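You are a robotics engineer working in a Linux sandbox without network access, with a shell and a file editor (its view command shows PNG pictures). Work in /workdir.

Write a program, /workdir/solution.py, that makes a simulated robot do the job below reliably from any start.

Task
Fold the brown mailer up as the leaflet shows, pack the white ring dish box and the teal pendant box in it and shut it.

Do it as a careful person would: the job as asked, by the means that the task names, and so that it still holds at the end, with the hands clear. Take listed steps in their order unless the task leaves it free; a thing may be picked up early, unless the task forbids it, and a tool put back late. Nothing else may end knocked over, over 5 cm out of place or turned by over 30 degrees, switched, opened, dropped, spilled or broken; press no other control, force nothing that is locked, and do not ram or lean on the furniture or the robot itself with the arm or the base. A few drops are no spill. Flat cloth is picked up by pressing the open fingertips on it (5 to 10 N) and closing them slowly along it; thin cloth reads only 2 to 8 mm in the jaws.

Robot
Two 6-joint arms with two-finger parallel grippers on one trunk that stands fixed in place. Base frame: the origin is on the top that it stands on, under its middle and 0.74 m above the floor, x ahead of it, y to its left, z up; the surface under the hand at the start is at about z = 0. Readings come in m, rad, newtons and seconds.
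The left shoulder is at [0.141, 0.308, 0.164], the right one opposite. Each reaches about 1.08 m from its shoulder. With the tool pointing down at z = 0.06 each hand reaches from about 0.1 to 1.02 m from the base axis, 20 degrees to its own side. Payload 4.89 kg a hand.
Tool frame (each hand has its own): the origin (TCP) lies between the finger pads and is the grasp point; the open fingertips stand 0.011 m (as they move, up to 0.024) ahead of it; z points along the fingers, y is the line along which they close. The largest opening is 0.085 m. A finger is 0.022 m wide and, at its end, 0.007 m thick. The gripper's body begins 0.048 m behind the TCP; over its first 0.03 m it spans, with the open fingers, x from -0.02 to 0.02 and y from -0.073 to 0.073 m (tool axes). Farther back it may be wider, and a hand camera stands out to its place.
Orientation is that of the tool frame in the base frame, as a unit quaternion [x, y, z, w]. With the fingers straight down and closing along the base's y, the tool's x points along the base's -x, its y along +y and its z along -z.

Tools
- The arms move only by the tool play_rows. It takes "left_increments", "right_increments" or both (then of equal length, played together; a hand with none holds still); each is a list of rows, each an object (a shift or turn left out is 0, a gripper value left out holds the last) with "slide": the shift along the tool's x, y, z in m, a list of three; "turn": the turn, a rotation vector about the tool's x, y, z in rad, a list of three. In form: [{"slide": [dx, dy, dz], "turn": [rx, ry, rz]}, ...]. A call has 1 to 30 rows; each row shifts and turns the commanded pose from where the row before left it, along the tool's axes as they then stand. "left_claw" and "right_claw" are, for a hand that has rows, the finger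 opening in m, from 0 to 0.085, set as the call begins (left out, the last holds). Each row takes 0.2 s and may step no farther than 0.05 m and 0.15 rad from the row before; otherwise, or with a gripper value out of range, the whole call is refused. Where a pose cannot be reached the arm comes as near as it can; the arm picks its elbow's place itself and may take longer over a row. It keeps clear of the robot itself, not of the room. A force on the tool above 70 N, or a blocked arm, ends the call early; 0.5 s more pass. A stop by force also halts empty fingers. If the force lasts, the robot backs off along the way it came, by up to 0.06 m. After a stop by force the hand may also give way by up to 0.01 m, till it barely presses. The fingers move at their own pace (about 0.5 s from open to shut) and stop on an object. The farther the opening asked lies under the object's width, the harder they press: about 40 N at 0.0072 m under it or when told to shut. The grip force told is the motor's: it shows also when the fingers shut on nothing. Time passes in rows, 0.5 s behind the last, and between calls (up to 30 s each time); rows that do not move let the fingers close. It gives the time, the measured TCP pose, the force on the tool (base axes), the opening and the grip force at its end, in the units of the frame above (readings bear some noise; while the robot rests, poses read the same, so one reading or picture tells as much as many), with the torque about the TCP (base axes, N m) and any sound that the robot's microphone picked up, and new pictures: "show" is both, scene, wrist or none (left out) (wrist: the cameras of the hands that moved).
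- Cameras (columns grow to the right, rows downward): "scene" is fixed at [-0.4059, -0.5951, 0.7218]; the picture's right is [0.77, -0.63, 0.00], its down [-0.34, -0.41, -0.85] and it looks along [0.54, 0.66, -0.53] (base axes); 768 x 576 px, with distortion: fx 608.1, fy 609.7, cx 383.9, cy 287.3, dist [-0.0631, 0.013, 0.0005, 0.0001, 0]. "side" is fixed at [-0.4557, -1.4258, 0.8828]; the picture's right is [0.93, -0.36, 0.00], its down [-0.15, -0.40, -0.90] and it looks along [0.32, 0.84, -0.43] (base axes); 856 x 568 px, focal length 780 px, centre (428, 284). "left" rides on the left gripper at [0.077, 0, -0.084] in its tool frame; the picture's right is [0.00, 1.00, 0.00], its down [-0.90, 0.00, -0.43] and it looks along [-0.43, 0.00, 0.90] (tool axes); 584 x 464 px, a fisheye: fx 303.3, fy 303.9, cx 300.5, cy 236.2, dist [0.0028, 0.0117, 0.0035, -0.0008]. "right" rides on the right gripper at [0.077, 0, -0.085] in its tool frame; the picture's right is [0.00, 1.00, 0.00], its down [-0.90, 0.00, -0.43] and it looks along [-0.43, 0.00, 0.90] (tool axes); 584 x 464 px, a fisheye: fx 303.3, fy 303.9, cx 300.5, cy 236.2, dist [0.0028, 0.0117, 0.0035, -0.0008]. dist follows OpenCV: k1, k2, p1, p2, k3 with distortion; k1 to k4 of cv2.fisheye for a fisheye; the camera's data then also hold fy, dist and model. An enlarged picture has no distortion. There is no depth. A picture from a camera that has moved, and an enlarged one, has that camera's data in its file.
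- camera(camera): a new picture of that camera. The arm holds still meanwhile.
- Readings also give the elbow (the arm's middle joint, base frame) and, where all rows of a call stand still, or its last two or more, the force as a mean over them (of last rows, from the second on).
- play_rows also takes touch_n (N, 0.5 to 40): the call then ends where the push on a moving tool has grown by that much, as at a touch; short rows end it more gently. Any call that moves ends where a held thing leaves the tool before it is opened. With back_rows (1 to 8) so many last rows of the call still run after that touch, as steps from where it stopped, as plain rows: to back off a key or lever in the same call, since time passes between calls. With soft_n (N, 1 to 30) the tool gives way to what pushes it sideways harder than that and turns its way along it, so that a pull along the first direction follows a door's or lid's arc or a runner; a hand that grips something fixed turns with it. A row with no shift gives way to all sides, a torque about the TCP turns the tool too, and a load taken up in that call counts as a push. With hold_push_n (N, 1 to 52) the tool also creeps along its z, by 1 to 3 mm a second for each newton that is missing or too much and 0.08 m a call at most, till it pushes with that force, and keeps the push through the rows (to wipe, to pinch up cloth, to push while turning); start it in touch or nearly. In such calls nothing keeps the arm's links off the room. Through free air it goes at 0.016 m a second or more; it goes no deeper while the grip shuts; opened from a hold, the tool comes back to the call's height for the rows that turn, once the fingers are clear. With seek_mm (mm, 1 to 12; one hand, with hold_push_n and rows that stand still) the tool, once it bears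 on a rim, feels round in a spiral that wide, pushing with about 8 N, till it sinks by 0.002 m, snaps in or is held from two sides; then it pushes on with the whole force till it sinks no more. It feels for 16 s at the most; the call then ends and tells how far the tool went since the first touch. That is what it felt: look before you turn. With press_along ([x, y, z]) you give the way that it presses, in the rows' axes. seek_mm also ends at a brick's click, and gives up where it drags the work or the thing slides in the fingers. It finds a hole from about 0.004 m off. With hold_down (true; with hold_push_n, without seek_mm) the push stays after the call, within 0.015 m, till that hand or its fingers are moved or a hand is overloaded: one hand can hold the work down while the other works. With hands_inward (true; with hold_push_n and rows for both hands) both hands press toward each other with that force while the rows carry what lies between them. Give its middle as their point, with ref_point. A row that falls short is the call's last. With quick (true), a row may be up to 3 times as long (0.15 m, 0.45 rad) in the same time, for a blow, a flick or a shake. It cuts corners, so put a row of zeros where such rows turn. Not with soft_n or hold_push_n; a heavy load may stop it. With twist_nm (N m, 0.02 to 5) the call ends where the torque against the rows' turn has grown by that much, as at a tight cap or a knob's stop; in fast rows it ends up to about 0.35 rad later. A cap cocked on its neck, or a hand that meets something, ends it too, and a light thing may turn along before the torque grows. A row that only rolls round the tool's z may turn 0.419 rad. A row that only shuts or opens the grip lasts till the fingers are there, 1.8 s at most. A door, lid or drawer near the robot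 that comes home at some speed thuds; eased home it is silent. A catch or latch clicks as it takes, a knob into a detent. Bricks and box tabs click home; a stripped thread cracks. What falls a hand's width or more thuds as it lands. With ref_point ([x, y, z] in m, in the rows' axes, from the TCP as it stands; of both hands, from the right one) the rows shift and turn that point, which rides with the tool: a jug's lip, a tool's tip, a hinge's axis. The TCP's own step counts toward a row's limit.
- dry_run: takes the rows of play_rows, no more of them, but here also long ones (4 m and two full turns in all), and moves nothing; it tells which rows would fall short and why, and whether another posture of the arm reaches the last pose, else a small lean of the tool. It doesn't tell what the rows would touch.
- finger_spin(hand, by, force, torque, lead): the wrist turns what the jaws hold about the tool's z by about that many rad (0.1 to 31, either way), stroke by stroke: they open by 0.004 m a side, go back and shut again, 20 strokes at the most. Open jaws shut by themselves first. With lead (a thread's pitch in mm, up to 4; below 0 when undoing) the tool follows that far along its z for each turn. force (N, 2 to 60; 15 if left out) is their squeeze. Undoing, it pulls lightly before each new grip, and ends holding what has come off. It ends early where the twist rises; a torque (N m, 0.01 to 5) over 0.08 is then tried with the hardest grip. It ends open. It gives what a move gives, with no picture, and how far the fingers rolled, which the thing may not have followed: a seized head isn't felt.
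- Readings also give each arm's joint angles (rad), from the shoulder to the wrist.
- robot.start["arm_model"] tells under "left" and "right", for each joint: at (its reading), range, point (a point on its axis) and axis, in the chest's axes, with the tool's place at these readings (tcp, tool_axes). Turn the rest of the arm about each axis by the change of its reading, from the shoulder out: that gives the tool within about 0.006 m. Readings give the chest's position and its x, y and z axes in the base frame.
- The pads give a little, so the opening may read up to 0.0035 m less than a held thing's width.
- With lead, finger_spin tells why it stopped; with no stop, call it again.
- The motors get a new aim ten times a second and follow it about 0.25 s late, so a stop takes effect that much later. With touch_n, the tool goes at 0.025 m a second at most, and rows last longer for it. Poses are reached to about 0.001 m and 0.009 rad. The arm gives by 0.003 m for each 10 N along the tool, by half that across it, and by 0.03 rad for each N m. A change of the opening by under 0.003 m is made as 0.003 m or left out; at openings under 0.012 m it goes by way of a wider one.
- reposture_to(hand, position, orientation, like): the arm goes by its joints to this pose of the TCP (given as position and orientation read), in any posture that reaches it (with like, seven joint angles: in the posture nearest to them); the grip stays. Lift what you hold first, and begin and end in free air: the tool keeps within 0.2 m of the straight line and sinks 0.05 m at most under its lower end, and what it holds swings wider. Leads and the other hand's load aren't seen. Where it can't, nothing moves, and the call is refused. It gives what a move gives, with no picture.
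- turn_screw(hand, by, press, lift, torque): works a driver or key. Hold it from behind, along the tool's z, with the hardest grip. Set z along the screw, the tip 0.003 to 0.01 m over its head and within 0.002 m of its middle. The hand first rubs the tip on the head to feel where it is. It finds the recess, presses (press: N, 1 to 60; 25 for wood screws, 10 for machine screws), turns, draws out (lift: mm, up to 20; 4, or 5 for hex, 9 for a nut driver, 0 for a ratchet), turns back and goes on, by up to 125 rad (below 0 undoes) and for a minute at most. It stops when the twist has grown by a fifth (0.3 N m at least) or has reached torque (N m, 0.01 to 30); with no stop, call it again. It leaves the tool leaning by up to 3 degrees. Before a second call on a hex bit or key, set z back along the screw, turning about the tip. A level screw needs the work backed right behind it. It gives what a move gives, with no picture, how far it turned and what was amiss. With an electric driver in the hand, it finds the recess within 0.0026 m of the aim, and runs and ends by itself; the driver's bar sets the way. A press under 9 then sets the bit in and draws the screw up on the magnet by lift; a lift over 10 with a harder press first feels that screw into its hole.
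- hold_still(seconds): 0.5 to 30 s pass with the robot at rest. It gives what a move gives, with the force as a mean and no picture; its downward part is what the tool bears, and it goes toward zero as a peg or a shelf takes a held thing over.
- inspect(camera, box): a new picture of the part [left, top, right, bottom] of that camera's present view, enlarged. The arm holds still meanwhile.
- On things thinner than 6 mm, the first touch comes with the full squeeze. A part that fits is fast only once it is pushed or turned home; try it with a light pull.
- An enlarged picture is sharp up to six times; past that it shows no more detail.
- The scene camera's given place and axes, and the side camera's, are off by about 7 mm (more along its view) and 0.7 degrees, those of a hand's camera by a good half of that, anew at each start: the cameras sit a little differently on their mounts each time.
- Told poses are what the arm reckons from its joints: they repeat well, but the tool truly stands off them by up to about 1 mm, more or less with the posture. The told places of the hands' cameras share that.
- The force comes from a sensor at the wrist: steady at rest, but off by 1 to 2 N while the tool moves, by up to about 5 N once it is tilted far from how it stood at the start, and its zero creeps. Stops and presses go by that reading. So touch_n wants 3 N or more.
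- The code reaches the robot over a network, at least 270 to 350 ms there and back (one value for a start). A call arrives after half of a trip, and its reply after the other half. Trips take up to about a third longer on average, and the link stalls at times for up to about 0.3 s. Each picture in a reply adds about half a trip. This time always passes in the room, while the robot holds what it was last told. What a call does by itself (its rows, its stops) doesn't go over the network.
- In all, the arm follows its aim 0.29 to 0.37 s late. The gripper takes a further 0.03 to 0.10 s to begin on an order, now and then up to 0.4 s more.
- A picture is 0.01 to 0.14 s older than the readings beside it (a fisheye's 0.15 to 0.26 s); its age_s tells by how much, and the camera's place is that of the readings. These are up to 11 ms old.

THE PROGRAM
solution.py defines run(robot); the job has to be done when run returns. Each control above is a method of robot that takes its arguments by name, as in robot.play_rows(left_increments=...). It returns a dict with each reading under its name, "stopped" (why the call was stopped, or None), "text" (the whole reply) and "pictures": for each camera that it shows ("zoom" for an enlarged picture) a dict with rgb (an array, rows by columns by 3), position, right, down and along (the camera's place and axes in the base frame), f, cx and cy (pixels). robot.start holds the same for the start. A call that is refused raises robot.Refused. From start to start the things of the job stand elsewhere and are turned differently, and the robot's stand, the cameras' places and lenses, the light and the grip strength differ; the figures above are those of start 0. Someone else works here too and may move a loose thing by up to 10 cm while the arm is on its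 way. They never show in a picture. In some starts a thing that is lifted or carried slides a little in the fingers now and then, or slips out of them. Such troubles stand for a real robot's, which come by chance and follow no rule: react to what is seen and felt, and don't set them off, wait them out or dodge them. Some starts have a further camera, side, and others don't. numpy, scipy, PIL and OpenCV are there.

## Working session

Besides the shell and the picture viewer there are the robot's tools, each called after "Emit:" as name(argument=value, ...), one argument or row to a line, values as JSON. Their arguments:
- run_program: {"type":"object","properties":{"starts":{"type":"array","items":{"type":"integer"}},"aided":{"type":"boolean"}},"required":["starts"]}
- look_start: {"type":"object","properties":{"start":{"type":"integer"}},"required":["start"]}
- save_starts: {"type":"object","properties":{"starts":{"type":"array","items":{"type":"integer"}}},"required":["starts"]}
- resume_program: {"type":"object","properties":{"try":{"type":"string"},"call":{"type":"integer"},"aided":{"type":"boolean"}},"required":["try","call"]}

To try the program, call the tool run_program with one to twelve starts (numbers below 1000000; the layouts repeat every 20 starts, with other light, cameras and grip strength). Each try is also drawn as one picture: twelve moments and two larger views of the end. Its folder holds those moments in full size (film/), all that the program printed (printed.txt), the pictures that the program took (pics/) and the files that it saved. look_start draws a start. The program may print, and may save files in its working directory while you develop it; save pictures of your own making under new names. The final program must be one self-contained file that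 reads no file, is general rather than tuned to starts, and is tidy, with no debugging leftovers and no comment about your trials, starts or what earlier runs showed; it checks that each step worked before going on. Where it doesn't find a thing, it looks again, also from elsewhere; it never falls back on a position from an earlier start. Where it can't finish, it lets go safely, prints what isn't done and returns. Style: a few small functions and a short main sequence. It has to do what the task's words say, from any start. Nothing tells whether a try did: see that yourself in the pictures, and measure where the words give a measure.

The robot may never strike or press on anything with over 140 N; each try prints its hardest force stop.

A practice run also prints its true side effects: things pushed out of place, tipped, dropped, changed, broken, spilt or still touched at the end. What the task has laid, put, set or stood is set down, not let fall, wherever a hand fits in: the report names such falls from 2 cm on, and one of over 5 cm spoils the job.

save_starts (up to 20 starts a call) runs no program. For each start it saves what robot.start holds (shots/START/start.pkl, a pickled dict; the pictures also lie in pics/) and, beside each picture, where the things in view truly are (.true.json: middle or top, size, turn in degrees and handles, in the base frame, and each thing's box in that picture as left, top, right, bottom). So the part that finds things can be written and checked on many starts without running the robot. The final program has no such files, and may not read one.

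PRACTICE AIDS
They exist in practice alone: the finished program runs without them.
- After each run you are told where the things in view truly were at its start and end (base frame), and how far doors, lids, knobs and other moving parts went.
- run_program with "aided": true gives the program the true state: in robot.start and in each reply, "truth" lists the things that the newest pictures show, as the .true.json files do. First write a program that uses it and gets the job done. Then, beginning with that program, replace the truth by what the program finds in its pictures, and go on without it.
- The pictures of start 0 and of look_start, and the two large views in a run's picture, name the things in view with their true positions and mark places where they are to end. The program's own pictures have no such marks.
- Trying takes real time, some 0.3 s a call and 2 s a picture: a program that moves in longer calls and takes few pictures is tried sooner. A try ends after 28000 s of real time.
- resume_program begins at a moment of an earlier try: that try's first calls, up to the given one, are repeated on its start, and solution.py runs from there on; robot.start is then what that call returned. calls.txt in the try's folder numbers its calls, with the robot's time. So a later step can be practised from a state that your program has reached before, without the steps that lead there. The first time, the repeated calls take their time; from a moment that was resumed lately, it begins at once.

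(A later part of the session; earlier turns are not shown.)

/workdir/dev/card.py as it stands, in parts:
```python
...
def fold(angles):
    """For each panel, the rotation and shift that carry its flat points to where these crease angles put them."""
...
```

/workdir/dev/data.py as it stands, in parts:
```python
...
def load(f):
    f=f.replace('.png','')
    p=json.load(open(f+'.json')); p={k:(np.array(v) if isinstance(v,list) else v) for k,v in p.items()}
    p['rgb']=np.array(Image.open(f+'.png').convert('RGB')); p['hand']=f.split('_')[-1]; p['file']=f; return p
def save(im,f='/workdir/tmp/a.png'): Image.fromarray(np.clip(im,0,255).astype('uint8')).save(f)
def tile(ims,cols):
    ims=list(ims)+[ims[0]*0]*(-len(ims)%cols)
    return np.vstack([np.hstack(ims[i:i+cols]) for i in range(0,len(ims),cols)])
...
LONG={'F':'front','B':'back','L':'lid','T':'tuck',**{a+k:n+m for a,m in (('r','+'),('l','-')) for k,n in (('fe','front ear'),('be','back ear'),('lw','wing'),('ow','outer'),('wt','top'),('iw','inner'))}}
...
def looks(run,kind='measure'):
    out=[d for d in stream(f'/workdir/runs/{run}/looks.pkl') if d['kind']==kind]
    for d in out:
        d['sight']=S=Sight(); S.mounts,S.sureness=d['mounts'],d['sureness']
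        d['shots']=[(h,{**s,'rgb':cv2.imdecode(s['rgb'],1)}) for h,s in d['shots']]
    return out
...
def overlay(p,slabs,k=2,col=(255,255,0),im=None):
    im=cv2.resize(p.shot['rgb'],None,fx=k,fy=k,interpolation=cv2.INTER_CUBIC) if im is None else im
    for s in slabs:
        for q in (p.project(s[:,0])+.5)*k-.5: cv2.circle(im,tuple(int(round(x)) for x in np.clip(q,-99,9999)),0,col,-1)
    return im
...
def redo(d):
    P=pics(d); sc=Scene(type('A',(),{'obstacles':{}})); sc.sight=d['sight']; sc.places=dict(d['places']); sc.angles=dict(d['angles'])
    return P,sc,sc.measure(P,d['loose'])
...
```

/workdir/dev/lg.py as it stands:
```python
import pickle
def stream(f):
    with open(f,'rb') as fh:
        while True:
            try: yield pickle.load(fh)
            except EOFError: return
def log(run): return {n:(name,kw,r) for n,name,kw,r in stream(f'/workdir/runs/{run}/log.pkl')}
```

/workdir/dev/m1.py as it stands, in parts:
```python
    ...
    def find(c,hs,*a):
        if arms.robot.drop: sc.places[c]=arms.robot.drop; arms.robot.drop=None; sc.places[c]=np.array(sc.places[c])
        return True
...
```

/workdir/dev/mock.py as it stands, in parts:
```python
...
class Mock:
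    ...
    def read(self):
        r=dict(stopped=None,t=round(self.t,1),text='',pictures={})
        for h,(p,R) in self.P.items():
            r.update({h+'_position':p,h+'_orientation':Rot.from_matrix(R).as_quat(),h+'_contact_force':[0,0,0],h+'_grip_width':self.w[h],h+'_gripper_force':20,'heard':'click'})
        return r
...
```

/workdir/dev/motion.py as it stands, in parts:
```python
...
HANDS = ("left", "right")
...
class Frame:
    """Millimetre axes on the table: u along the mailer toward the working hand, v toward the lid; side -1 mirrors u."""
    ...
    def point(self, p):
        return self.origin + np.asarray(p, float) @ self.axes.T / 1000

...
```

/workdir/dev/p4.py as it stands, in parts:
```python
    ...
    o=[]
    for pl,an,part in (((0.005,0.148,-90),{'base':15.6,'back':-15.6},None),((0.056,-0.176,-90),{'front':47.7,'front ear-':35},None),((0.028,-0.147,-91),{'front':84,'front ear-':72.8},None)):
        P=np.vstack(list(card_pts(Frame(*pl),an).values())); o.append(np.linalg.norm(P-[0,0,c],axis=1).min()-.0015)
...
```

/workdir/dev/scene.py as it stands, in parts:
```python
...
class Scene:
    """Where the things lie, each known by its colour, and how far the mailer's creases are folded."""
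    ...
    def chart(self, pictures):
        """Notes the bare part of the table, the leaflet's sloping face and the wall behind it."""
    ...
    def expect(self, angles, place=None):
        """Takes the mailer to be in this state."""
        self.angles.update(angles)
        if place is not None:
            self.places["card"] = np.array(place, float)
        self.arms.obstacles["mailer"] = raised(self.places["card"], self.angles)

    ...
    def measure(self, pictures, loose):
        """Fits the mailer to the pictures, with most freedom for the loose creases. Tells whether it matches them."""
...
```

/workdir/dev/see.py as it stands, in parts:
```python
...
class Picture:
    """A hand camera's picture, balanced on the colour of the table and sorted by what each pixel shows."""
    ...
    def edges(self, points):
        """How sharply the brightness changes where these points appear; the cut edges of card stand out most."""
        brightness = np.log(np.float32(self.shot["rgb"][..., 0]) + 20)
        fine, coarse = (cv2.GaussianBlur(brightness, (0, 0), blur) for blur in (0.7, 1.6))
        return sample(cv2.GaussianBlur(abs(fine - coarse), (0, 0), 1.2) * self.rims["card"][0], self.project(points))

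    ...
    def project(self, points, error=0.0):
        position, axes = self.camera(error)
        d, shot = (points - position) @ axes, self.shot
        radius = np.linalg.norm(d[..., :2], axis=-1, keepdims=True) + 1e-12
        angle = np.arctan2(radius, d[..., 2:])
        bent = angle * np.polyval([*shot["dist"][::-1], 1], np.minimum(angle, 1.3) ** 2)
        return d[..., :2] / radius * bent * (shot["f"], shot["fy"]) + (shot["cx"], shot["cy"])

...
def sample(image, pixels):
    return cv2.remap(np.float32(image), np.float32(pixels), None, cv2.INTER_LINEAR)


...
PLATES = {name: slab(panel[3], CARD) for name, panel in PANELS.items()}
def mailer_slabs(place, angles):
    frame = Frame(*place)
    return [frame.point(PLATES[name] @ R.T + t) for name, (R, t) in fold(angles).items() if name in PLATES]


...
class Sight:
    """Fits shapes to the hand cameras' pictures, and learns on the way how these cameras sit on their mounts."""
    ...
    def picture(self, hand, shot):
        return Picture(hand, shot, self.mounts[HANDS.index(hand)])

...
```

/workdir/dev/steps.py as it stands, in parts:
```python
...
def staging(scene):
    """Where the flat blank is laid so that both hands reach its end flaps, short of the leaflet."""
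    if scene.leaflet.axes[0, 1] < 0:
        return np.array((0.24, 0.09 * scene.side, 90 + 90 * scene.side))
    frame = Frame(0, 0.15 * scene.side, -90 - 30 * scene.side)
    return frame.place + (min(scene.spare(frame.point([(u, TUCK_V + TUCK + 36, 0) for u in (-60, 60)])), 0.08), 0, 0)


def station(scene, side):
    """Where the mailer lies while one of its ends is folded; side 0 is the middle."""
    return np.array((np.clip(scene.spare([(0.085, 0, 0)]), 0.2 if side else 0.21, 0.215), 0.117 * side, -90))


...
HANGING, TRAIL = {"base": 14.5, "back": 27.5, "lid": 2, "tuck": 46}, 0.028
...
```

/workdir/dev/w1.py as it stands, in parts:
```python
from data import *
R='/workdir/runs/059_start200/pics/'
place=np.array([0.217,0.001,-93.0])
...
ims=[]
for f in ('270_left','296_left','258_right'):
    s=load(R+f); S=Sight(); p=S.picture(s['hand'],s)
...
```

```bash
cd /workdir/dev && cat > w2.py <<'E'
from data import *
R='/workdir/runs/059_start200/pics/'
sc=Scene(type('A',(),{'obstacles':{}})); sc.side=1
def P(*fs): return [sc.sight.picture(f.split('_')[1],load(R+f)) for f in fs]
def show(f,ok,ks): print(f,ok,sc.places['card'].round(4),{k:int(round(v)) for k,v in sc.angles.items() if k in ('base','back','lid','tuck',*ks)})
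def look(fs,exp={},place=None):
    sc.expect(exp,place); ok=sc.measure(P(*fs.split()),exp); show(fs,ok,exp)
sc.find('card',P(*'005_left 007_left 010_left 013_left 015_left 019_right 021_right 024_right 026_right 029_right'.split())); print(sc.places,sc.sight.mounts)
look('072_left 073_right')
sc.angles['front']=44; sc.find('card',P('104_left','105_right'))
look('095_left',{'front':44}); look('104_left 105_right'); print(sc.sight.mounts)
sc.expect(HANGING,(0.192,-0.117,-90)); look('128_left')
look('136_right',{"base": 1, "back": 47, "lid": 6, "tuck": 16})
look('144_right',{"back": 85, "lid": 6, "tuck": 16}); look('151_right',{'front':85})
look('156_left',{'back ear-':-5,'front ear-':-5}); look('163_left',{'back ear-':90,'back':80}); look('170_left',{'front ear-':90,'front':80})
look('175_left',{'front':85}); look('179_left',{'back':85}); look('186_left',{'outer-':40,'top-':15,'inner-':5}); look('204_left',{'outer-':90,'top-':90,'inner-':90})
look('211_right',{'back ear+':-5,'front ear+':-5},(0.2,0.117,-90)); look('217_right',{'back ear+':90,'back':80}); look('224_right',{'front ear+':90,'front':80})
look('231_right',{'outer+':40,'top+':15,'inner+':5}); look('248_right',{'outer+':90,'top+':90,'inner+':90})
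look('252_right',{},(0.21,0,-90)); look('258_right',{'wing+':100,'lid':8}); look('264_left')
pickle.dump((sc.places,sc.angles,vars(sc.sight)),open('/workdir/tmp/s200.pkl','wb'))
ims=[]
for f in '270_left 277_left 283_left 290_left 296_left'.split():
    look(f,{'wing-':100,'lid':8})
    ims.append(overlay(P(f)[0],mailer_slabs(sc.places['card'],sc.angles))[0:600,0:800])
save(tile([ims[0],ims[-1]],2))
E
OMP_NUM_THREADS=1 python w2.py
```

```text
{'card': array([  0.   ,   0.21 , -82.037])} [[-0.001  0.001 -0.002 -0.009 -0.005  0.001]
 [ 0.002  0.003 -0.     0.004 -0.001 -0.001]]
072_left 073_right True [  0.001   0.21  -82.1  ] {}
095_left False [  0.001   0.21  -82.1  ] {'front': 44}
104_left 105_right False [  0.001   0.21  -82.1  ] {}
[[-0.002  0.001 -0.003 -0.01  -0.003  0.002]
 [ 0.002  0.003 -0.001  0.004 -0.001 -0.001]]
128_left True [  0.193  -0.117 -90.284] {'base': 14, 'back': 27, 'lid': 2, 'tuck': 46}
136_right True [  0.195  -0.119 -90.232] {'base': 1, 'back': 45, 'lid': 4, 'tuck': 17}
144_right True [  0.195  -0.119 -90.054] {'base': 0, 'back': 87, 'lid': 0, 'tuck': 15}
151_right True [  0.196  -0.119 -89.767] {'front': 84, 'base': 0, 'back': 87, 'lid': 0, 'tuck': 15}
156_left False [  0.196  -0.119 -89.767] {'base': 0, 'back': 87, 'lid': 0, 'tuck': 15, 'back ear-': -5, 'front ear-': -5}
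163_left True [  0.198  -0.118 -89.991] {'base': -1, 'back': 77, 'lid': 1, 'tuck': 16, 'back ear-': 88}
170_left True [  0.199  -0.117 -89.879] {'front': 80, 'base': -1, 'back': 78, 'lid': 0, 'tuck': 16, 'front ear-': 90}
175_left True [  0.199  -0.117 -89.794] {'front': 83, 'base': -1, 'back': 78, 'lid': 0, 'tuck': 16}
179_left True [  0.199  -0.117 -89.726] {'base': -1, 'back': 88, 'lid': 0, 'tuck': 15}
186_left True [  0.2    -0.117 -89.525] {'base': -1, 'back': 88, 'lid': 0, 'tuck': 15, 'outer-': 36, 'top-': 14, 'inner-': 5}
204_left True [  0.2    -0.117 -89.353] {'base': -1, 'back': 89, 'lid': -1, 'tuck': 14, 'outer-': 90, 'top-': 90, 'inner-': 90}
211_right True [  0.199   0.116 -90.079] {'base': -1, 'back': 89, 'lid': -1, 'tuck': 13, 'back ear+': -8, 'front ear+': 2}
217_right True [  0.199   0.116 -89.749] {'base': 0, 'back': 89, 'lid': -1, 'tuck': 13, 'back ear+': 92}
224_right True [  0.199   0.116 -90.014] {'front': 89, 'base': 0, 'back': 89, 'lid': -1, 'tuck': 14, 'front ear+': 92}
231_right True [  0.199   0.117 -90.053] {'base': 0, 'back': 89, 'lid': -1, 'tuck': 14, 'outer+': 33, 'top+': 15, 'inner+': 6}
248_right True [  0.199   0.116 -89.896] {'base': 0, 'back': 89, 'lid': -1, 'tuck': 13, 'outer+': 91, 'top+': 90, 'inner+': 90}
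252_right True [  0.208  -0.    -89.857] {'base': 0, 'back': 90, 'lid': -1, 'tuck': 13}
258_right True [  0.209  -0.002 -89.481] {'base': 0, 'back': 90, 'lid': -3, 'tuck': 13, 'wing+': 102}
264_left True [  0.21   -0.001 -89.793] {'base': 0, 'back': 90, 'lid': -3, 'tuck': 12}
270_left True [  0.215  -0.001 -91.449] {'base': 0, 'back': 90, 'lid': -2, 'tuck': 12, 'wing-': 110}
277_left True [  0.216  -0.001 -91.909] {'base': 0, 'back': 90, 'lid': -1, 'tuck': 13, 'wing-': 112}
283_left True [  0.216  -0.001 -92.319] {'base': 0, 'back': 90, 'lid': -1, 'tuck': 13, 'wing-': 110}
290_left True [  0.216  -0.001 -92.733] {'base': 0, 'back': 89, 'lid': 0, 'tuck': 13, 'wing-': 110}
296_left True [  0.217  -0.001 -93.047] {'base': 0, 'back': 89, 'lid': 0, 'tuck': 13, 'wing-': 110}
```

View /workdir/tmp/a.png

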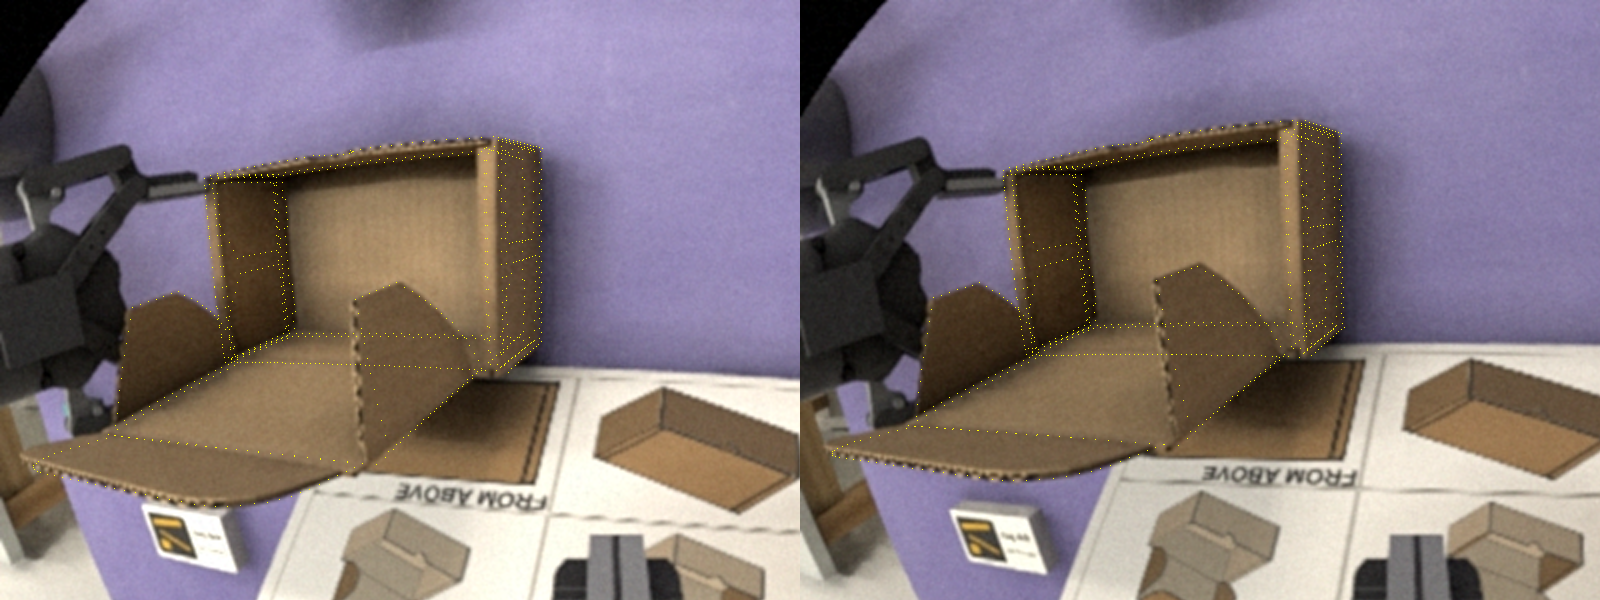

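```bash
cd /workdir/dev && cat > w3.py <<'E'
from data import *
R='/workdir/runs/059_start200/pics/'
sc=Scene(type('A',(),{'obstacles':{}})); sc.side=1
sc.places,sc.angles,v=pickle.load(open('/workdir/tmp/s200.pkl','rb')); vars(sc.sight).update(v)
def P(*fs): return [sc.sight.picture(f.split('_')[1],load(R+f)) for f in fs]
def curve(pictures, place, angles, flap):
    choices = np.arange(-70, 130, 2.0)
    turned = (fold({**angles, flap: angle})[flap] for angle in choices)
    rims = Frame(*place).point([PLATES[flap].mean(1) @ R.T + t for R, t in turned])
    off_hinge = np.linalg.norm(rims[0] - rims[-1], axis=1) > 0.012
    merit = sum(np.sqrt(picture.edges(rims[:, off_hinge])).sum(1) for picture in pictures)
    return choices, merit, merit*(1 - abs(choices - 100) / 600)
for f in '270_left 277_left 283_left 290_left 296_left'.split():
    exp={'wing-':100,'lid':8}; sc.expect(exp); sc.measure(P(f),exp)
    c,m,w=curve(P(f),sc.places['card'],sc.angles,'wing-')
    pk=[i for i in range(1,len(c)-1) if w[i]>=w[i-1] and w[i]>=w[i+1]]
    print(f,[(int(c[i]),round(float(m[i]),2),round(float(w[i]),2)) for i in sorted(pk,key=lambda i:-w[i])[:5]])
E
OMP_NUM_THREADS=1 python w3.py; ls -la /workdir/tmp/flaps*.pkl; grep -ln "flaps0\|flaps{" *.py; ls /workdir/runs/*/looks.pkl | wc -l; ls /workdir/runs/*/looks.pkl | cut -d/ -f4 | tr '\n' ' '; nproc
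```

```text
270_left [(110, 4.5, 4.42), (32, 4.24, 3.76), (58, 3.53, 3.28), (2, 3.91, 3.27), (-6, 3.6, 2.97)]
277_left [(112, 4.69, 4.59), (30, 4.4, 3.88), (-4, 4.32, 3.57), (58, 3.81, 3.55), (0, 4.2, 3.5)]
283_left [(110, 4.88, 4.8), (30, 4.59, 4.06), (4, 4.69, 3.94), (-6, 4.29, 3.53), (56, 3.65, 3.38)]
290_left [(110, 5.04, 4.96), (4, 5.07, 4.26), (32, 4.69, 4.16), (0, 4.79, 3.99), (58, 3.73, 3.47)]
296_left [(110, 5.08, 5.0), (4, 5.15, 4.33), (32, 4.63, 4.11), (56, 3.64, 3.38), (-12, 3.62, 2.95)]
-rw-r--r-- 1 agent agent  98494448 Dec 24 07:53 /workdir/tmp/flaps0.pkl
-rw-r--r-- 1 agent agent 100935661 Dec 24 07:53 /workdir/tmp/flaps1.pkl
q6.py
q7.py
q8.py
90
041_start0 041_start10 041_start15 041_start19 041_start5 041_start7 042_start0 042_start10 042_start15 042_start19 042_start5 042_start7 044_start20 044_start25 044_start27 044_start30 044_start34 044_start35 044_start38 044_start39 045_start40 045_start42 045_start47 045_start52 045_start53 045_start54 045_start55 045_start56 046_start61 046_start62 046_start63 046_start64 046_start66 046_start67 046_start68 046_start69 046_start71 046_start72 046_start73 046_start74 047_start61 047_start66 047_start69 047_start72 047_start75 047_start77 048_start66 049_start80 049_start81 049_start85 049_start86 049_start88 049_start90 049_start93 049_start96 049_start98 049_start99 050_start100 050_start102 050_start104 050_start107 050_start109 050_start110 050_start112 050_start116 050_start118 050_start119 051_start101 051_start103 051_start105 051_start106 051_start108 051_start111 051_start113 051_start114 051_start115 051_start117 051_start120 051_start124 054_start151 058_start160 058_start162 058_start164 058_start165 058_start166 058_start167 058_start171 058_start175 058_start176 058_start178 2
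```

```bash
cd /workdir/dev && python - <<'E'
s=open('w2.py').read()
s=s.replace("sc.find('card',P(*'005_left 007_left 010_left 013_left 015_left 019_right 021_right 024_right 026_right 029_right'.split())); print(sc.places,sc.sight.mounts)",
"SP=P(*'005_left 007_left 010_left 013_left 015_left 019_right 021_right 024_right 026_right 029_right'.split()); [sc.find(c,SP) for c in ('card','white','teal')]; sc.chart(SP); print(staging(sc),station(sc,-1))")
s=s.replace("sc.angles['front']=44; sc.find('card',P('104_left','105_right'))","sc.expect({},staging(sc))")
s=s.replace("sc.expect(HANGING,(0.192,-0.117,-90))","sc.expect({'tuck':20}); sc.expect({'back':55}); sc.expect(HANGING,station(sc,-1)+(0.02-TRAIL,0,0))")
s=s.replace("(0.2,0.117,-90)","station(sc,1)").replace("(0.21,0,-90)","station(sc,0)")
open('w2.py','w').write(s)
E
OMP_NUM_THREADS=1 python w2.py; OMP_NUM_THREADS=1 python w3.py; cat q6.py q8.py; sed -n 128,165p ../runs/059_start200/calls.txt | tr '\n' ';'
```

```text
[  -0.016    0.15  -120.   ] [  0.2    -0.117 -90.   ]
072_left 073_right True [  0.001   0.21  -82.1  ] {}
095_left True [  -0.014    0.151 -118.23 ] {'front': 47}
104_left 105_right True [  -0.014    0.151 -118.212] {}
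[[-0.003  0.    -0.003 -0.011 -0.002  0.002]
 [ 0.002  0.003 -0.     0.004 -0.001 -0.001]]
128_left True [  0.193  -0.116 -90.229] {'tuck': 46, 'back': 27, 'base': 15, 'lid': 2}
136_right True [  0.195  -0.119 -90.111] {'tuck': 17, 'back': 45, 'base': 1, 'lid': 4}
144_right True [  0.195  -0.119 -89.885] {'tuck': 11, 'back': 80, 'base': 1, 'lid': 10}
151_right True [  0.196  -0.119 -89.754] {'front': 85, 'tuck': 11, 'back': 80, 'base': 1, 'lid': 10}
156_left True [  0.197  -0.117 -89.8  ] {'tuck': 11, 'back': 78, 'base': 0, 'lid': 8, 'back ear-': -10, 'front ear-': 0}
163_left True [  0.198  -0.117 -90.021] {'tuck': 11, 'back': 73, 'base': -1, 'lid': 8, 'back ear-': 90}
170_left True [  0.198  -0.118 -89.886] {'front': 80, 'tuck': 11, 'back': 73, 'base': -1, 'lid': 8, 'front ear-': 90}
175_left True [  0.199  -0.118 -89.879] {'front': 83, 'tuck': 12, 'back': 73, 'base': -1, 'lid': 8}
179_left True [  0.198  -0.118 -89.783] {'tuck': 11, 'back': 83, 'base': -1, 'lid': 8}
186_left True [  0.199  -0.118 -89.561] {'tuck': 11, 'back': 83, 'base': -1, 'lid': 8, 'outer-': 37, 'top-': 14, 'inner-': 4}
204_left True [  0.199  -0.118 -89.367] {'tuck': 10, 'back': 84, 'base': -2, 'lid': 8, 'outer-': 91, 'top-': 90, 'inner-': 90}
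211_right True [  0.2     0.116 -90.125] {'tuck': 10, 'back': 84, 'base': -1, 'lid': 7, 'back ear+': -2, 'front ear+': 0}
217_right True [  0.199   0.117 -89.739] {'tuck': 10, 'back': 84, 'base': -1, 'lid': 7, 'back ear+': 92}
224_right True [  0.197   0.116 -89.682] {'front': 90, 'tuck': 10, 'back': 84, 'base': -1, 'lid': 6, 'front ear+': 92}
231_right True [  0.197   0.117 -89.552] {'tuck': 10, 'back': 85, 'base': -1, 'lid': 6, 'outer+': 33, 'top+': 16, 'inner+': 6}
248_right True [  0.197   0.116 -90.   ] {'tuck': 10, 'back': 85, 'base': -1, 'lid': 6, 'outer+': 87, 'top+': 90, 'inner+': 90}
252_right True [  0.205  -0.    -89.693] {'tuck': 10, 'back': 85, 'base': -1, 'lid': 5}
258_right True [  0.206  -0.001 -89.257] {'tuck': 11, 'back': 86, 'base': -1, 'lid': 3, 'wing+': 102}
264_left True [  0.208  -0.001 -89.94 ] {'tuck': 10, 'back': 87, 'base': 0, 'lid': 2}
270_left True [  0.214  -0.001 -91.905] {'tuck': 10, 'back': 87, 'base': 1, 'lid': 3, 'wing-': 34}
277_left True [  0.215  -0.001 -92.236] {'tuck': 10, 'back': 87, 'base': 0, 'lid': 3, 'wing-': 32}
283_left True [  0.215  -0.001 -92.563] {'tuck': 10, 'back': 87, 'base': 0, 'lid': 3, 'wing-': 32}
290_left True [  0.216  -0.001 -92.892] {'tuck': 10, 'back': 87, 'base': 0, 'lid': 4, 'wing-': 32}
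296_left True [  0.216  -0.001 -93.141] {'tuck': 11, 'back': 87, 'base': 0, 'lid': 4, 'wing-': 8}
270_left [(34, 4.76, 4.24), (108, 4.16, 4.1), (104, 4.06, 4.03), (8, 4.64, 3.93), (60, 3.45, 3.22)]
277_left [(32, 5.25, 4.65), (110, 4.24, 4.17), (6, 4.68, 3.95), (2, 4.55, 3.81), (60, 3.81, 3.55)]
283_left [(32, 5.11, 4.53), (110, 4.48, 4.41), (6, 4.95, 4.18), (0, 4.27, 3.55), (58, 3.69, 3.43)]
290_left [(32, 5.33, 4.73), (10, 5.5, 4.68), (110, 4.61, 4.53), (58, 3.79, 3.52), (-10, 3.6, 2.94)]
296_left [(8, 5.43, 4.6), (108, 4.62, 4.56), (32, 5.04, 4.47), (58, 3.69, 3.43), (-12, 3.35, 2.72)]
from data import *
INV={v:k for k,v in LONG.items()}
runs=sorted(os.path.basename(r) for p in ('046','049','050') for r in glob.glob(f'/workdir/runs/{p}_*'))[int(sys.argv[1])::2]
out=[]
for run in runs:
    for d in looks(run):
        flaps=[n for n in d['loose'] if 'ear' in n or 'wing' in n]
        if not flaps: continue
        P,sc,ok=redo(d)
        if ok:
            for f in flaps:
                if INV[f] in d['T']: out.append(dict(run=run,n=d['n'],shots=d['shots'],mounts=sc.sight.mounts,place=sc.places['card'],angles=sc.angles,flap=f,true=d['T'][INV[f]]))
pickle.dump(out,open(f'/workdir/tmp/flaps{sys.argv[1]}.pkl','wb'))
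from data import *
D=pickle.load(open('../tmp/flaps0.pkl','rb'))+pickle.load(open('../tmp/flaps1.pkl','rb'))
ims=[]
for d in D:
    if (d['run'][-6:],d['n']) not in (('art100',248),('tart93',228)): continue
    (p,)=[Picture(h,s,d['mounts'][HANDS.index(h)]) for h,s in d['shots']]; f=d['flap']; print(d['run'],f,d['true'],d['angles']['lid'],d['angles']['back'],d['angles']['base'])
    im=None
    for a,c in ((d['true'],(255,255,0)),(4,(255,0,0))):
        R,t=fold({**d['angles'],f:a})[f]; im=overlay(p,[Frame(*d['place']).point(PLATES[f].mean(1)@R.T+t)[:,None]],k=1,col=c,im=im)
    ims+=[im,classes(p)]
save(tile(ims,2))
128 358.2 s hold_still;129 361.0 s play_rows;130 362.8 s play_rows;131 363.1 s camera;132 366.2 s play_rows;133 370.4 s play_rows;134 375.3 s hold_still;135 378.8 s play_rows;136 380.8 s play_rows;137 381.2 s camera;138 385.1 s play_rows;139 388.0 s play_rows;140 390.2 s play_rows;141 390.5 s camera;142 392.7 s play_rows;143 396.7 s play_rows;144 398.2 s play_rows;145 398.5 s camera;146 401.3 s play_rows;147 403.5 s play_rows;148 410.6 s play_rows;149 412.9 s play_rows;150 414.5 s play_rows;151 414.8 s camera;152 417.6 s play_rows;153 422.8 s play_rows;154 424.7 s play_rows;155 425.9 s play_rows;156 427.1 s play_rows;157 429.0 s play_rows;158 431.0 s play_rows;159 432.9 s play_rows;160 434.1 s play_rows;161 435.2 s play_rows;162 436.4 s play_rows;163 438.5 s play_rows;164 439.7 s play_rows;165 441.5 s play_rows;
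```

```bash
cd /workdir/dev && cat q7.py; cd ../runs; for st in crease_back_wall fold_back_wall lock_side fold_wings fold_wing: pack_box; do echo == $st; grep -h "LOOK $st" 05[018]_*/notes.txt | grep -o "[BL]:[-0-9/]*" | tr '\n' ' ' | cut -c1-900; echo; done
```

```text
from data import *
D=pickle.load(open('../tmp/flaps0.pkl','rb'))+pickle.load(open('../tmp/flaps1.pkl','rb'))
trials=np.arange(-36,130,2.0); res={}
for d in D:
    (p,)=[Picture(h,s,d['mounts'][HANDS.index(h)]) for h,s in d['shots']]; f=d['flap']
    rims=Frame(*d['place']).point([PLATES[f].mean(1)@R.T+t for R,t in (fold({**d['angles'],f:a})[f] for a in trials)])
    free=np.linalg.norm(rims[0]-rims[-1],axis=1)>0.012
    e=p.edges(rims); fr=rims[:,free]
    along=np.array([0,0,1.])
    V=dict(old=e.sum(1),sq=np.sqrt(e[:,free]).sum(1)**2,
      z=np.max([np.sqrt(p.edges(fr+(0,0,z))).sum(1)**2 for z in np.arange(-.006,.0061,.002)],0),
      yz=np.max([np.sqrt(p.edges(fr+(x,0,z))).sum(1)**2 for z in np.arange(-.006,.0061,.002) for x in (-.0015,0,.0015)],0))
    for k,s in V.items():
        near_=abs(trials-d['true'])<=14
        res.setdefault((k,f[:-1],d['true']>45),[]).append((round(float(s[near_].max()/s[abs(trials-d['true'])>24].max()),2),round(trials[s.argmax()]-d['true']),d['run'][-6:],d['n']))
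for k in sorted(res,key=lambda k:k[1:]):
    r=sorted(res[k]); err=np.array([x[1] for x in r]); print(k,len(r),'err',err.min(),np.median(err),err.max(),'median margin',r[len(r)//2][0],'worst',r[:4])
== crease_back_wall
B:45/47 L:2/1 B:45/46 L:1/1 B:41/46 L:3/1 B:46/46 L:2/1 B:44/45 L:1/1 B:40/46 L:4/1 B:43/46 L:3/1 B:28/20 L:1/0 B:44/45 L:3/1 B:43/45 L:1/1 B:47/46 L:0/1 

== fold_back_wall
B:85/85 L:0/1 B:85/85 L:1/1 B:82/85 L:7/1 B:83/85 L:3/1 B:83/84 L:3/1 B:84/85 L:3/1 B:81/85 L:7/1 B:83/84 L:1/1 B:80/86 L:9/2 B:82/86 L:6/1 B:84/85 L:1/1 B:83/84 L:3/1 B:85/85 L:2/1 B:83/84 L:2/1 B:83/85 L:4/1 B:84/85 L:2/1 B:82/84 L:3/1 B:81/85 L:7/1 B:81/85 L:7/1 B:82/86 L:7/2 B:85/85 L:0/1 B:83/84 L:3/1 B:82/85 L:5/1 B:84/84 L:2/1 B:85/86 L:1/2 B:84/84 L:2/1 B:85/85 L:1/1 B:81/86 L:5/1 B:85/85 L:0/1 B:82/85 L:7/1 B:83/84 L:2/1 B:85/84 L:0/1 

== lock_side
L:5/-1 L:5/-0 L:5/-1 

== fold_wings

== fold_wing:
L:-2/-2 L:-1/-1 L:-0/-1 L:-0/-1 L:-0/-1 L:-0/-1 L:-2/-2 L:-2/-1 L:-1/-2 L:-2/-1 L:-2/-2 L:-2/-1 L:-2/-2 L:-2/-1 L:-0/-1 L:-1/-1 L:-2/-2 L:-2/-1 L:0/-2 L:4/-1 L:-2/-2 L:-2/-1 L:-2/-1 L:-2/-1 L:-2/-1 L:-2/-1 L:-2/-2 L:-2/-1 L:-2/-1 L:-2/-1 L:-2/-2 L:1/-1 L:-2/-2 L:-3/-1 L:-2/-1 L:1/-1 L:-1/-2 L:-1/-1 L:-0/-2 L:-1/-1 L:-2/-2 L:0/-0 L:-2/-1 L:-3/-1 L:-2/-1 L:-2/-1 

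== pack_box
L:-2/-1 L:-2/-1 L:-2/-1 L:-2/-1 L:-2/-1 L:-2/-1 L:-2/-1 L:-2/-1 L:-1/-1 L:-1/-1 L:-2/-1 L:-2/-1 L:2/-1 L:1/-1 L:-2/-1 L:-2/-1 L:-2/-1 L:-2/-1 L:-2/-1 L:-2/-1 L:-2/-1 L:-2/-1 L:-2/-1 L:-2/-1 L:-1/-1 L:-2/-1 L:-2/-1 L:-2/-1 L:-1/-1 L:-2/-1 L:-1/-1 L:-1/-1 L:-2/-1 L:-2/-1 L:-1/-1 L:-2/-1 L:-2/-1 L:-2/-1 L:-2/-1 L:-2/-1 
```

```bash
cd /workdir/dev && cat > w4.py <<'E'
from data import *
INV={v:k for k,v in LONG.items()}
runs=sorted(os.path.basename(r) for p in ('046','049','050','051','058') for r in glob.glob(f'/workdir/runs/{p}_*'))[int(sys.argv[1])::2]
out=[]; TRAY={"base":0,"front":89,"back":89,"lid":-1}
for run in runs:
    for d in looks(run):
        w=d['where'].split(':')[0]; T=d['T']
        if w in('fold_back_wall','crease_back_wall') and 'lid' in d['loose'] and 'B' in T and 'L' in T and T['B']>40:
            res=[]
            for lid,loose in ((6,d['loose']),(1,d['loose']),(1,[n for n in d['loose'] if n!='lid'])):
                S=Sight(); S.mounts,S.sureness=d['mounts'].copy(),d['sureness']
                P,sc,ok=redo({**d,'sight':S,'angles':{**d['angles'],'lid':lid},'loose':loose}); res+=[round(sc.angles['back']-T['B']),round(sc.angles['lid']-T['L'])]
            print('BL',w,run,*res,flush=True)
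        if w in('fold_wing','fold_wings'):
            f='wing+' if d['shots'][0][0]=='right' else 'wing-'
            if INV[f] not in T: continue
            P,sc,ok=redo({**d,'angles':{**d['angles'],**TRAY,f:100},'loose':[f,'lid']})
            out.append(dict(run=run,n=d['n'],ok=ok,shots=d['shots'],mounts=sc.sight.mounts,place=sc.places['card'],angles=sc.angles,flap=f,true=T[INV[f]]))
pickle.dump(out,open(f'/workdir/tmp/wings{sys.argv[1]}.pkl','wb'))
E
export OMP_NUM_THREADS=1; (python w4.py 0 > ../tmp/o1.txt 2>&1 & python w4.py 1 > ../tmp/o2.txt 2>&1; wait); cat ../tmp/o1.txt ../tmp/o2.txt | python -c "
import sys,numpy as np
L=[l.split() for l in sys.stdin]
print([l for l in L if l[0]!='BL'][:10])
for w in ('crease_back_wall','fold_back_wall'):
    A=np.array([[int(x) for x in l[3:]] for l in L if l[0]=='BL' and l[1]==w]); print(w,len(A),'min',A.min(0),'max',A.max(0),'rms',np.sqrt((A**2).mean(0)).round(1))"
```

```text
[]
crease_back_wall 10 min [-7 -1 -7 -2 -5  0] max [1 3 1 4 1 1] rms [2.8 1.5 3.1 1.8 2.1 0.4]
fold_back_wall 53 min [-6 -1 -4 -2 -2 -1] max [1 8 1 5 1 0] rms [2.4 3.2 1.3 1.6 0.7 0.4]
```

```bash
cd /workdir/dev && cat > w5.py <<'E'
from data import *
D=pickle.load(open('../tmp/wings0.pkl','rb'))+pickle.load(open('../tmp/wings1.pkl','rb'))
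print('not ok',[(d['run'],d['true']) for d in D if not d['ok'] and d['true']>45], sum(not d['ok'] for d in D), len(D))
D=[d for d in D if d['ok']]
if len(sys.argv)>1: D+=[d for i in (0,1) for d in pickle.load(open(f'../tmp/flaps{i}.pkl','rb')) if 'ear' in d['flap']]
R='/workdir/runs/059_start200/pics/'
for tag,reset in (('200bad',{}),('200fix',{"base":0,"front":89,"back":89})):
    sc=Scene(type('A',(),{'obstacles':{}})); sc.places,sc.angles,v=pickle.load(open('/workdir/tmp/s200.pkl','rb')); vars(sc.sight).update(v)
    for f in '270_left 277_left 283_left 290_left 296_left'.split():
        s=load(R+f); exp={'wing-':100,'lid':0 if reset else 8}; sc.expect({**reset,**exp}); sc.measure([sc.sight.picture('left',s)],exp)
        D.append(dict(run=tag,n=int(f[:3]),shots=[('left',s)],mounts=sc.sight.mounts,place=sc.places['card'],angles=dict(sc.angles),flap='wing-',true=103))
trials=np.arange(-70,130,2.0); res={}
for d in D:
    (p,)=[Picture(h,s,d['mounts'][HANDS.index(h)]) for h,s in d['shots']]; f=d['flap']
    rims=Frame(*d['place']).point([PLATES[f].mean(1)@R.T+t for R,t in (fold({**d['angles'],f:a})[f] for a in trials)])
    free=np.linalg.norm(rims[0]-rims[-1],axis=1)>0.012
    fr=rims[:,free]; e=np.sqrt(p.edges(fr)); px=p.project(rims)
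    tan=np.roll(px,1,1)-np.roll(px,-1,1); tan/=np.linalg.norm(tan,axis=-1,keepdims=True)+1e-9; nor=tan@[[0,1],[-1,0]]; px,nor=px[:,free],nor[:,free]
    br=np.log(np.float32(p.shot['rgb'][...,0])+20); fine,coarse=(cv2.GaussianBlur(br,(0,0),b) for b in (.7,1.6)); E=cv2.GaussianBlur(abs(fine-coarse),(0,0),1.2)*p.rims['card'][0]
    on=sample(p.rims['card'][0],px).mean(1)
    sh=lambda r,E=E:np.max([np.sqrt(sample(E,px+(x,y))).sum(1) for x in r for y in r],0)
    V=dict(now=e.sum(1),on2=e.sum(1)*on**2,log=np.exp(np.log(e**2+.004).mean(1))**.5,shift=sh((-1.5,0,1.5)),shifton=sh((-1.5,0,1.5))*on**2,
           logshift=np.max([np.exp(np.log(sample(E,px+(x,y))+.003).mean(1))**.5 for x in (-1.5,0,1.5) for y in (-1.5,0,1.5)],0))
    for k,s in V.items():
        near_=abs(trials-d['true'])<=14
        res.setdefault((k,f[:-1] if d['run'][:3]!='200' else d['run'],d['true']>45),[]).append((round(float(s[near_].max()/s[abs(trials-d['true'])>24].max()),2),round(trials[s.argmax()]-d['true']),d['run'][-3:],d['n']))
for k in sorted(res,key=lambda k:k[1:]):
    r=sorted(res[k]); err=np.array([x[1] for x in r]); print(*k,len(r),'err',err.min(),np.median(err),err.max(),'median',r[len(r)//2][0],'worst',*[f'{x[0]}@{x[2]}' for x in r[:5]])
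E
OMP_NUM_THREADS=1 python w5.py
```

```text
not ok [] 0 162
now 200bad True 5 err -95 -71.0 -69 median 0.85 worst 0.81@bad 0.84@bad 0.85@bad 0.87@bad 0.88@bad
on2 200bad True 5 err -71 -69.0 7 median 1.0 worst 0.96@bad 0.98@bad 1.0@bad 1.01@bad 1.01@bad
log 200bad True 5 err -95 -71.0 -69 median 0.9 worst 0.85@bad 0.89@bad 0.9@bad 0.91@bad 0.91@bad
shift 200bad True 5 err -95 -91.0 -71 median 0.83 worst 0.78@bad 0.83@bad 0.83@bad 0.83@bad 0.84@bad
shifton 200bad True 5 err -71 -69.0 5 median 0.95 worst 0.91@bad 0.93@bad 0.95@bad 0.97@bad 1.02@bad
logshift 200bad True 5 err -91 -71.0 -69 median 0.87 worst 0.81@bad 0.86@bad 0.87@bad 0.88@bad 0.89@bad
now 200fix True 5 err -99 -73.0 9 median 1.0 worst 0.98@fix 0.98@fix 1.0@fix 1.03@fix 1.06@fix
on2 200fix True 5 err 7 9.0 9 median 1.19 worst 1.16@fix 1.16@fix 1.19@fix 1.19@fix 1.23@fix
log 200fix True 5 err 7 9.0 9 median 1.04 worst 1.02@fix 1.03@fix 1.04@fix 1.05@fix 1.08@fix
shift 200fix True 5 err -95 -73.0 -69 median 0.91 worst 0.9@fix 0.9@fix 0.91@fix 0.95@fix 0.99@fix
shifton 200fix True 5 err 7 9.0 9 median 1.11 worst 1.09@fix 1.09@fix 1.11@fix 1.13@fix 1.19@fix
logshift 200fix True 5 err -95 -73.0 9 median 0.97 worst 0.95@fix 0.96@fix 0.97@fix 1.0@fix 1.02@fix
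now wing False 78 err -1 0.0 55 median 1.67 worst 0.8@t66 1.19@t88 1.29@t71 1.29@t93 1.32@108
on2 wing False 78 err -1 0.0 55 median 1.66 worst 0.18@t66 1.12@t88 1.24@t93 1.27@113 1.29@108
log wing False 78 err -1 0.0 55 median 1.61 worst 0.85@t66 1.18@t88 1.28@108 1.28@t93 1.29@t68
shift wing False 78 err -2 -1.0 7 median 1.68 worst 1.04@t66 1.15@t88 1.3@t68 1.3@t93 1.32@108
shifton wing False 78 err -1 0.0 55 median 1.65 worst 0.19@t66 1.09@t88 1.23@t93 1.24@113 1.28@t68
logshift wing False 78 err -2 -1.0 55 median 1.65 worst 0.97@t66 1.15@t88 1.26@t68 1.31@t93 1.32@107
now wing True 84 err -100 0.0 14 median 1.32 worst 0.99@100 1.0@t93 1.04@117 1.05@t73 1.05@100
on2 wing True 84 err -26 0.0 14 median 1.34 worst 1.0@t93 1.04@117 1.05@t73 1.05@t93 1.08@t68
log wing True 84 err -2 0.0 14 median 1.22 worst 1.0@t93 1.02@117 1.05@t93 1.06@t73 1.07@t66
shift wing True 84 err -98 1.0 11 median 1.3 worst 0.95@100 0.98@117 0.99@100 1.0@100 1.0@t93
shifton wing True 84 err -28 1.0 11 median 1.31 worst 0.98@117 1.0@t93 1.01@t68 1.01@t73 1.03@t93
logshift wing True 84 err -2 1.0 16 median 1.22 worst 0.99@117 1.0@100 1.0@t93 1.04@t68 1.04@t73
```

```bash
cd /workdir/dev && python - <<'E'
s=open('w5.py').read()
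a=s.index("    V=dict("); b=s.index("    for k,s in V.items()")
s=s[:a]+'''    card=p.rims['card'][0]; v=PLATES[f][:,0,1]; tn=np.roll(PLATES[f][:,0,:2],1,0)-np.roll(PLATES[f][:,0,:2],-1,0)
    top=((abs(v)>(190 if 'wing' in f else 96)))[free]
    def mineig(blur,block): return np.sqrt(np.maximum(cv2.cornerMinEigenVal(cv2.GaussianBlur(br,(0,0),blur),block),0))*card
    M5,M7=mineig(.7,5),mineig(1.0,7)
    S=lambda I:sample(I,px)
    V=dict(now=e.sum(1),topE=e[:,top].sum(1),M5=np.sqrt(S(M5)).sum(1),topM5=np.sqrt(S(M5))[:,top].sum(1),topM7=np.sqrt(S(M7))[:,top].sum(1),
           mix=np.sqrt(e.sum(1)*np.sqrt(S(M5))[:,top].sum(1)),medM5=np.sqrt(np.median(S(M5)[:,top],1)))
'''+s[b:]
open('w5.py','w').write(s)
E
OMP_NUM_THREADS=1 python w5.py ears
```

```text
not ok [] 0 162
now 200bad True 5 err -95 -71.0 -69 median 0.85 worst 0.81@bad 0.84@bad 0.85@bad 0.87@bad 0.88@bad
topE 200bad True 5 err -69 -69.0 9 median 0.88 worst 0.84@bad 0.86@bad 0.88@bad 0.91@bad 1.01@bad
M5 200bad True 5 err -93 -71.0 -69 median 0.85 worst 0.81@bad 0.83@bad 0.85@bad 0.87@bad 0.87@bad
topM5 200bad True 5 err -73 9.0 11 median 1.11 worst 0.9@bad 1.05@bad 1.11@bad 1.16@bad 1.19@bad
topM7 200bad True 5 err -73 9.0 11 median 1.06 worst 0.93@bad 0.98@bad 1.06@bad 1.12@bad 1.14@bad
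mix 200bad True 5 err -73 -69.0 9 median 0.97 worst 0.87@bad 0.96@bad 0.97@bad 1.0@bad 1.04@bad
medM5 200bad True 5 err 9 9.0 11 median 1.27 worst 1.13@bad 1.23@bad 1.27@bad 1.29@bad 1.32@bad
now 200fix True 5 err -99 -73.0 9 median 1.0 worst 0.98@fix 0.98@fix 1.0@fix 1.03@fix 1.06@fix
topE 200fix True 5 err -71 -69.0 9 median 0.85 worst 0.79@fix 0.8@fix 0.85@fix 0.87@fix 1.01@fix
M5 200fix True 5 err -95 -73.0 -69 median 0.92 worst 0.85@fix 0.91@fix 0.92@fix 0.94@fix 0.97@fix
topM5 200fix True 5 err -73 9.0 11 median 1.09 worst 0.9@fix 0.97@fix 1.09@fix 1.15@fix 1.2@fix
topM7 200fix True 5 err -73 9.0 11 median 1.07 worst 0.9@fix 0.91@fix 1.07@fix 1.13@fix 1.16@fix
mix 200fix True 5 err -73 7.0 11 median 1.04 worst 0.94@fix 1.0@fix 1.04@fix 1.08@fix 1.12@fix
medM5 200fix True 5 err 9 11.0 11 median 1.25 worst 1.15@fix 1.24@fix 1.25@fix 1.27@fix 1.27@fix
now back ear True 63 err -1 1.0 3 median 2.02 worst 1.34@102 1.46@100 1.47@116 1.53@t88 1.59@110
topE back ear True 63 err -1 1.0 4 median 1.92 worst 1.17@100 1.2@100 1.39@t81 1.4@116 1.4@t68
M5 back ear True 63 err -2 1.0 2 median 1.73 worst 1.31@t68 1.39@107 1.39@t88 1.41@110 1.44@t73
topM5 back ear True 63 err -1 1.0 4 median 2.31 worst 1.54@100 1.62@t68 1.67@t68 1.7@100 1.72@t88
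topM7 back ear True 63 err 0 1.0 4 median 2.08 worst 1.35@100 1.4@t68 1.48@100 1.5@t73 1.54@t68
mix back ear True 63 err -1 1.0 3 median 2.22 worst 1.63@t88 1.65@t68 1.71@102 1.71@100 1.72@t68
medM5 back ear True 63 err -1 1.0 2 median 2.41 worst 1.6@100 1.62@102 1.64@t68 1.64@t68 1.8@t73
now front ear False 61 err -1 1.0 14 median 1.62 worst 1.32@t73 1.36@116 1.41@t72 1.43@118 1.43@t66
topE front ear False 61 err -1 0.0 3 median 1.33 worst 1.03@116 1.03@t81 1.05@t86 1.06@118 1.07@t66
M5 front ear False 61 err -1 1.0 6 median 1.82 worst 1.42@102 1.45@t66 1.45@116 1.5@107 1.5@t68
topM5 front ear False 61 err -1 -1.0 2 median 1.84 worst 1.36@116 1.5@102 1.51@t68 1.57@t66 1.58@t72
topM7 front ear False 61 err -1 1.0 2 median 1.56 worst 1.21@116 1.36@102 1.38@t66 1.38@t68 1.4@t62
mix front ear False 61 err -1 1.0 2 median 1.8 worst 1.38@116 1.52@102 1.52@t66 1.56@t68 1.59@t86
medM5 front ear False 61 err -3 -1.0 1 median 2.15 worst 1.46@116 1.59@102 1.6@t68 1.64@t72 1.81@t86
now front ear True 61 err -1 1.0 3 median 1.62 worst 1.21@100 1.28@107 1.3@116 1.36@t85 1.37@110
topE front ear True 61 err -2 0.0 2 median 1.76 worst 1.35@100 1.38@t74 1.42@t96 1.48@118 1.48@t71
M5 front ear True 61 err -3 1.0 3 median 1.51 worst 1.2@t72 1.22@100 1.25@116 1.28@107 1.29@t74
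topM5 front ear True 61 err -2 0.0 2 median 2.06 worst 1.5@t74 1.52@100 1.54@t63 1.57@116 1.58@t96
topM7 front ear True 61 err -2 1.0 3 median 1.86 worst 1.23@100 1.24@t74 1.25@116 1.27@t61 1.28@t63
mix front ear True 61 err -1 0.0 2 median 1.89 worst 1.35@100 1.43@116 1.47@t74 1.49@t72 1.5@t96
medM5 front ear True 61 err -3 0.0 2 median 2.27 worst 1.68@t68 1.73@t74 1.79@116 1.8@t63 1.85@t73
now wing False 78 err -1 0.0 55 median 1.67 worst 0.8@t66 1.19@t88 1.29@t71 1.29@t93 1.32@108
topE wing False 78 err -1 0.0 47 median 2.44 worst 0.78@t66 1.7@t68 1.91@t88 1.99@t96 2.0@t71
M5 wing False 78 err -1 0.0 45 median 1.54 worst 0.61@t66 1.19@t68 1.19@t88 1.22@t93 1.25@110
topM5 wing False 78 err -1 0.0 23 median 2.64 worst 0.77@t66 1.59@t68 2.04@110 2.08@t93 2.1@108
topM7 wing False 78 err -1 0.0 23 median 2.44 worst 0.73@t66 1.59@t68 1.97@108 2.01@107 2.02@t93
mix wing False 78 err -1 0.0 53 median 2.25 worst 0.75@t66 1.55@t68 1.69@t93 1.73@108 1.77@110
medM5 wing False 78 err -1 0.0 81 median 2.98 worst 0.0@t66 1.72@t68 2.05@112 2.1@110 2.15@t93
now wing True 84 err -100 0.0 14 median 1.32 worst 0.99@100 1.0@t93 1.04@117 1.05@t73 1.05@100
topE wing True 84 err -67 1.0 17 median 1.73 worst 0.81@117 0.93@t93 0.96@t93 1.03@t68 1.03@t62
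M5 wing True 84 err -72 0.0 16 median 1.35 worst 0.97@100 1.0@100 1.05@100 1.09@100 1.1@100
topM5 wing True 84 err -4 1.0 15 median 2.1 worst 1.13@t66 1.22@117 1.27@100 1.31@t93 1.38@t99
topM7 wing True 84 err -4 1.0 16 median 1.94 worst 1.09@t66 1.11@117 1.13@100 1.24@100 1.28@120
mix wing True 84 err -4 1.0 14 median 1.75 worst 1.16@100 1.24@t66 1.26@117 1.28@t93 1.31@t68
medM5 wing True 84 err -4 1.0 16 median 2.42 worst 1.28@100 1.3@100 1.4@100 1.47@120 1.52@117
```

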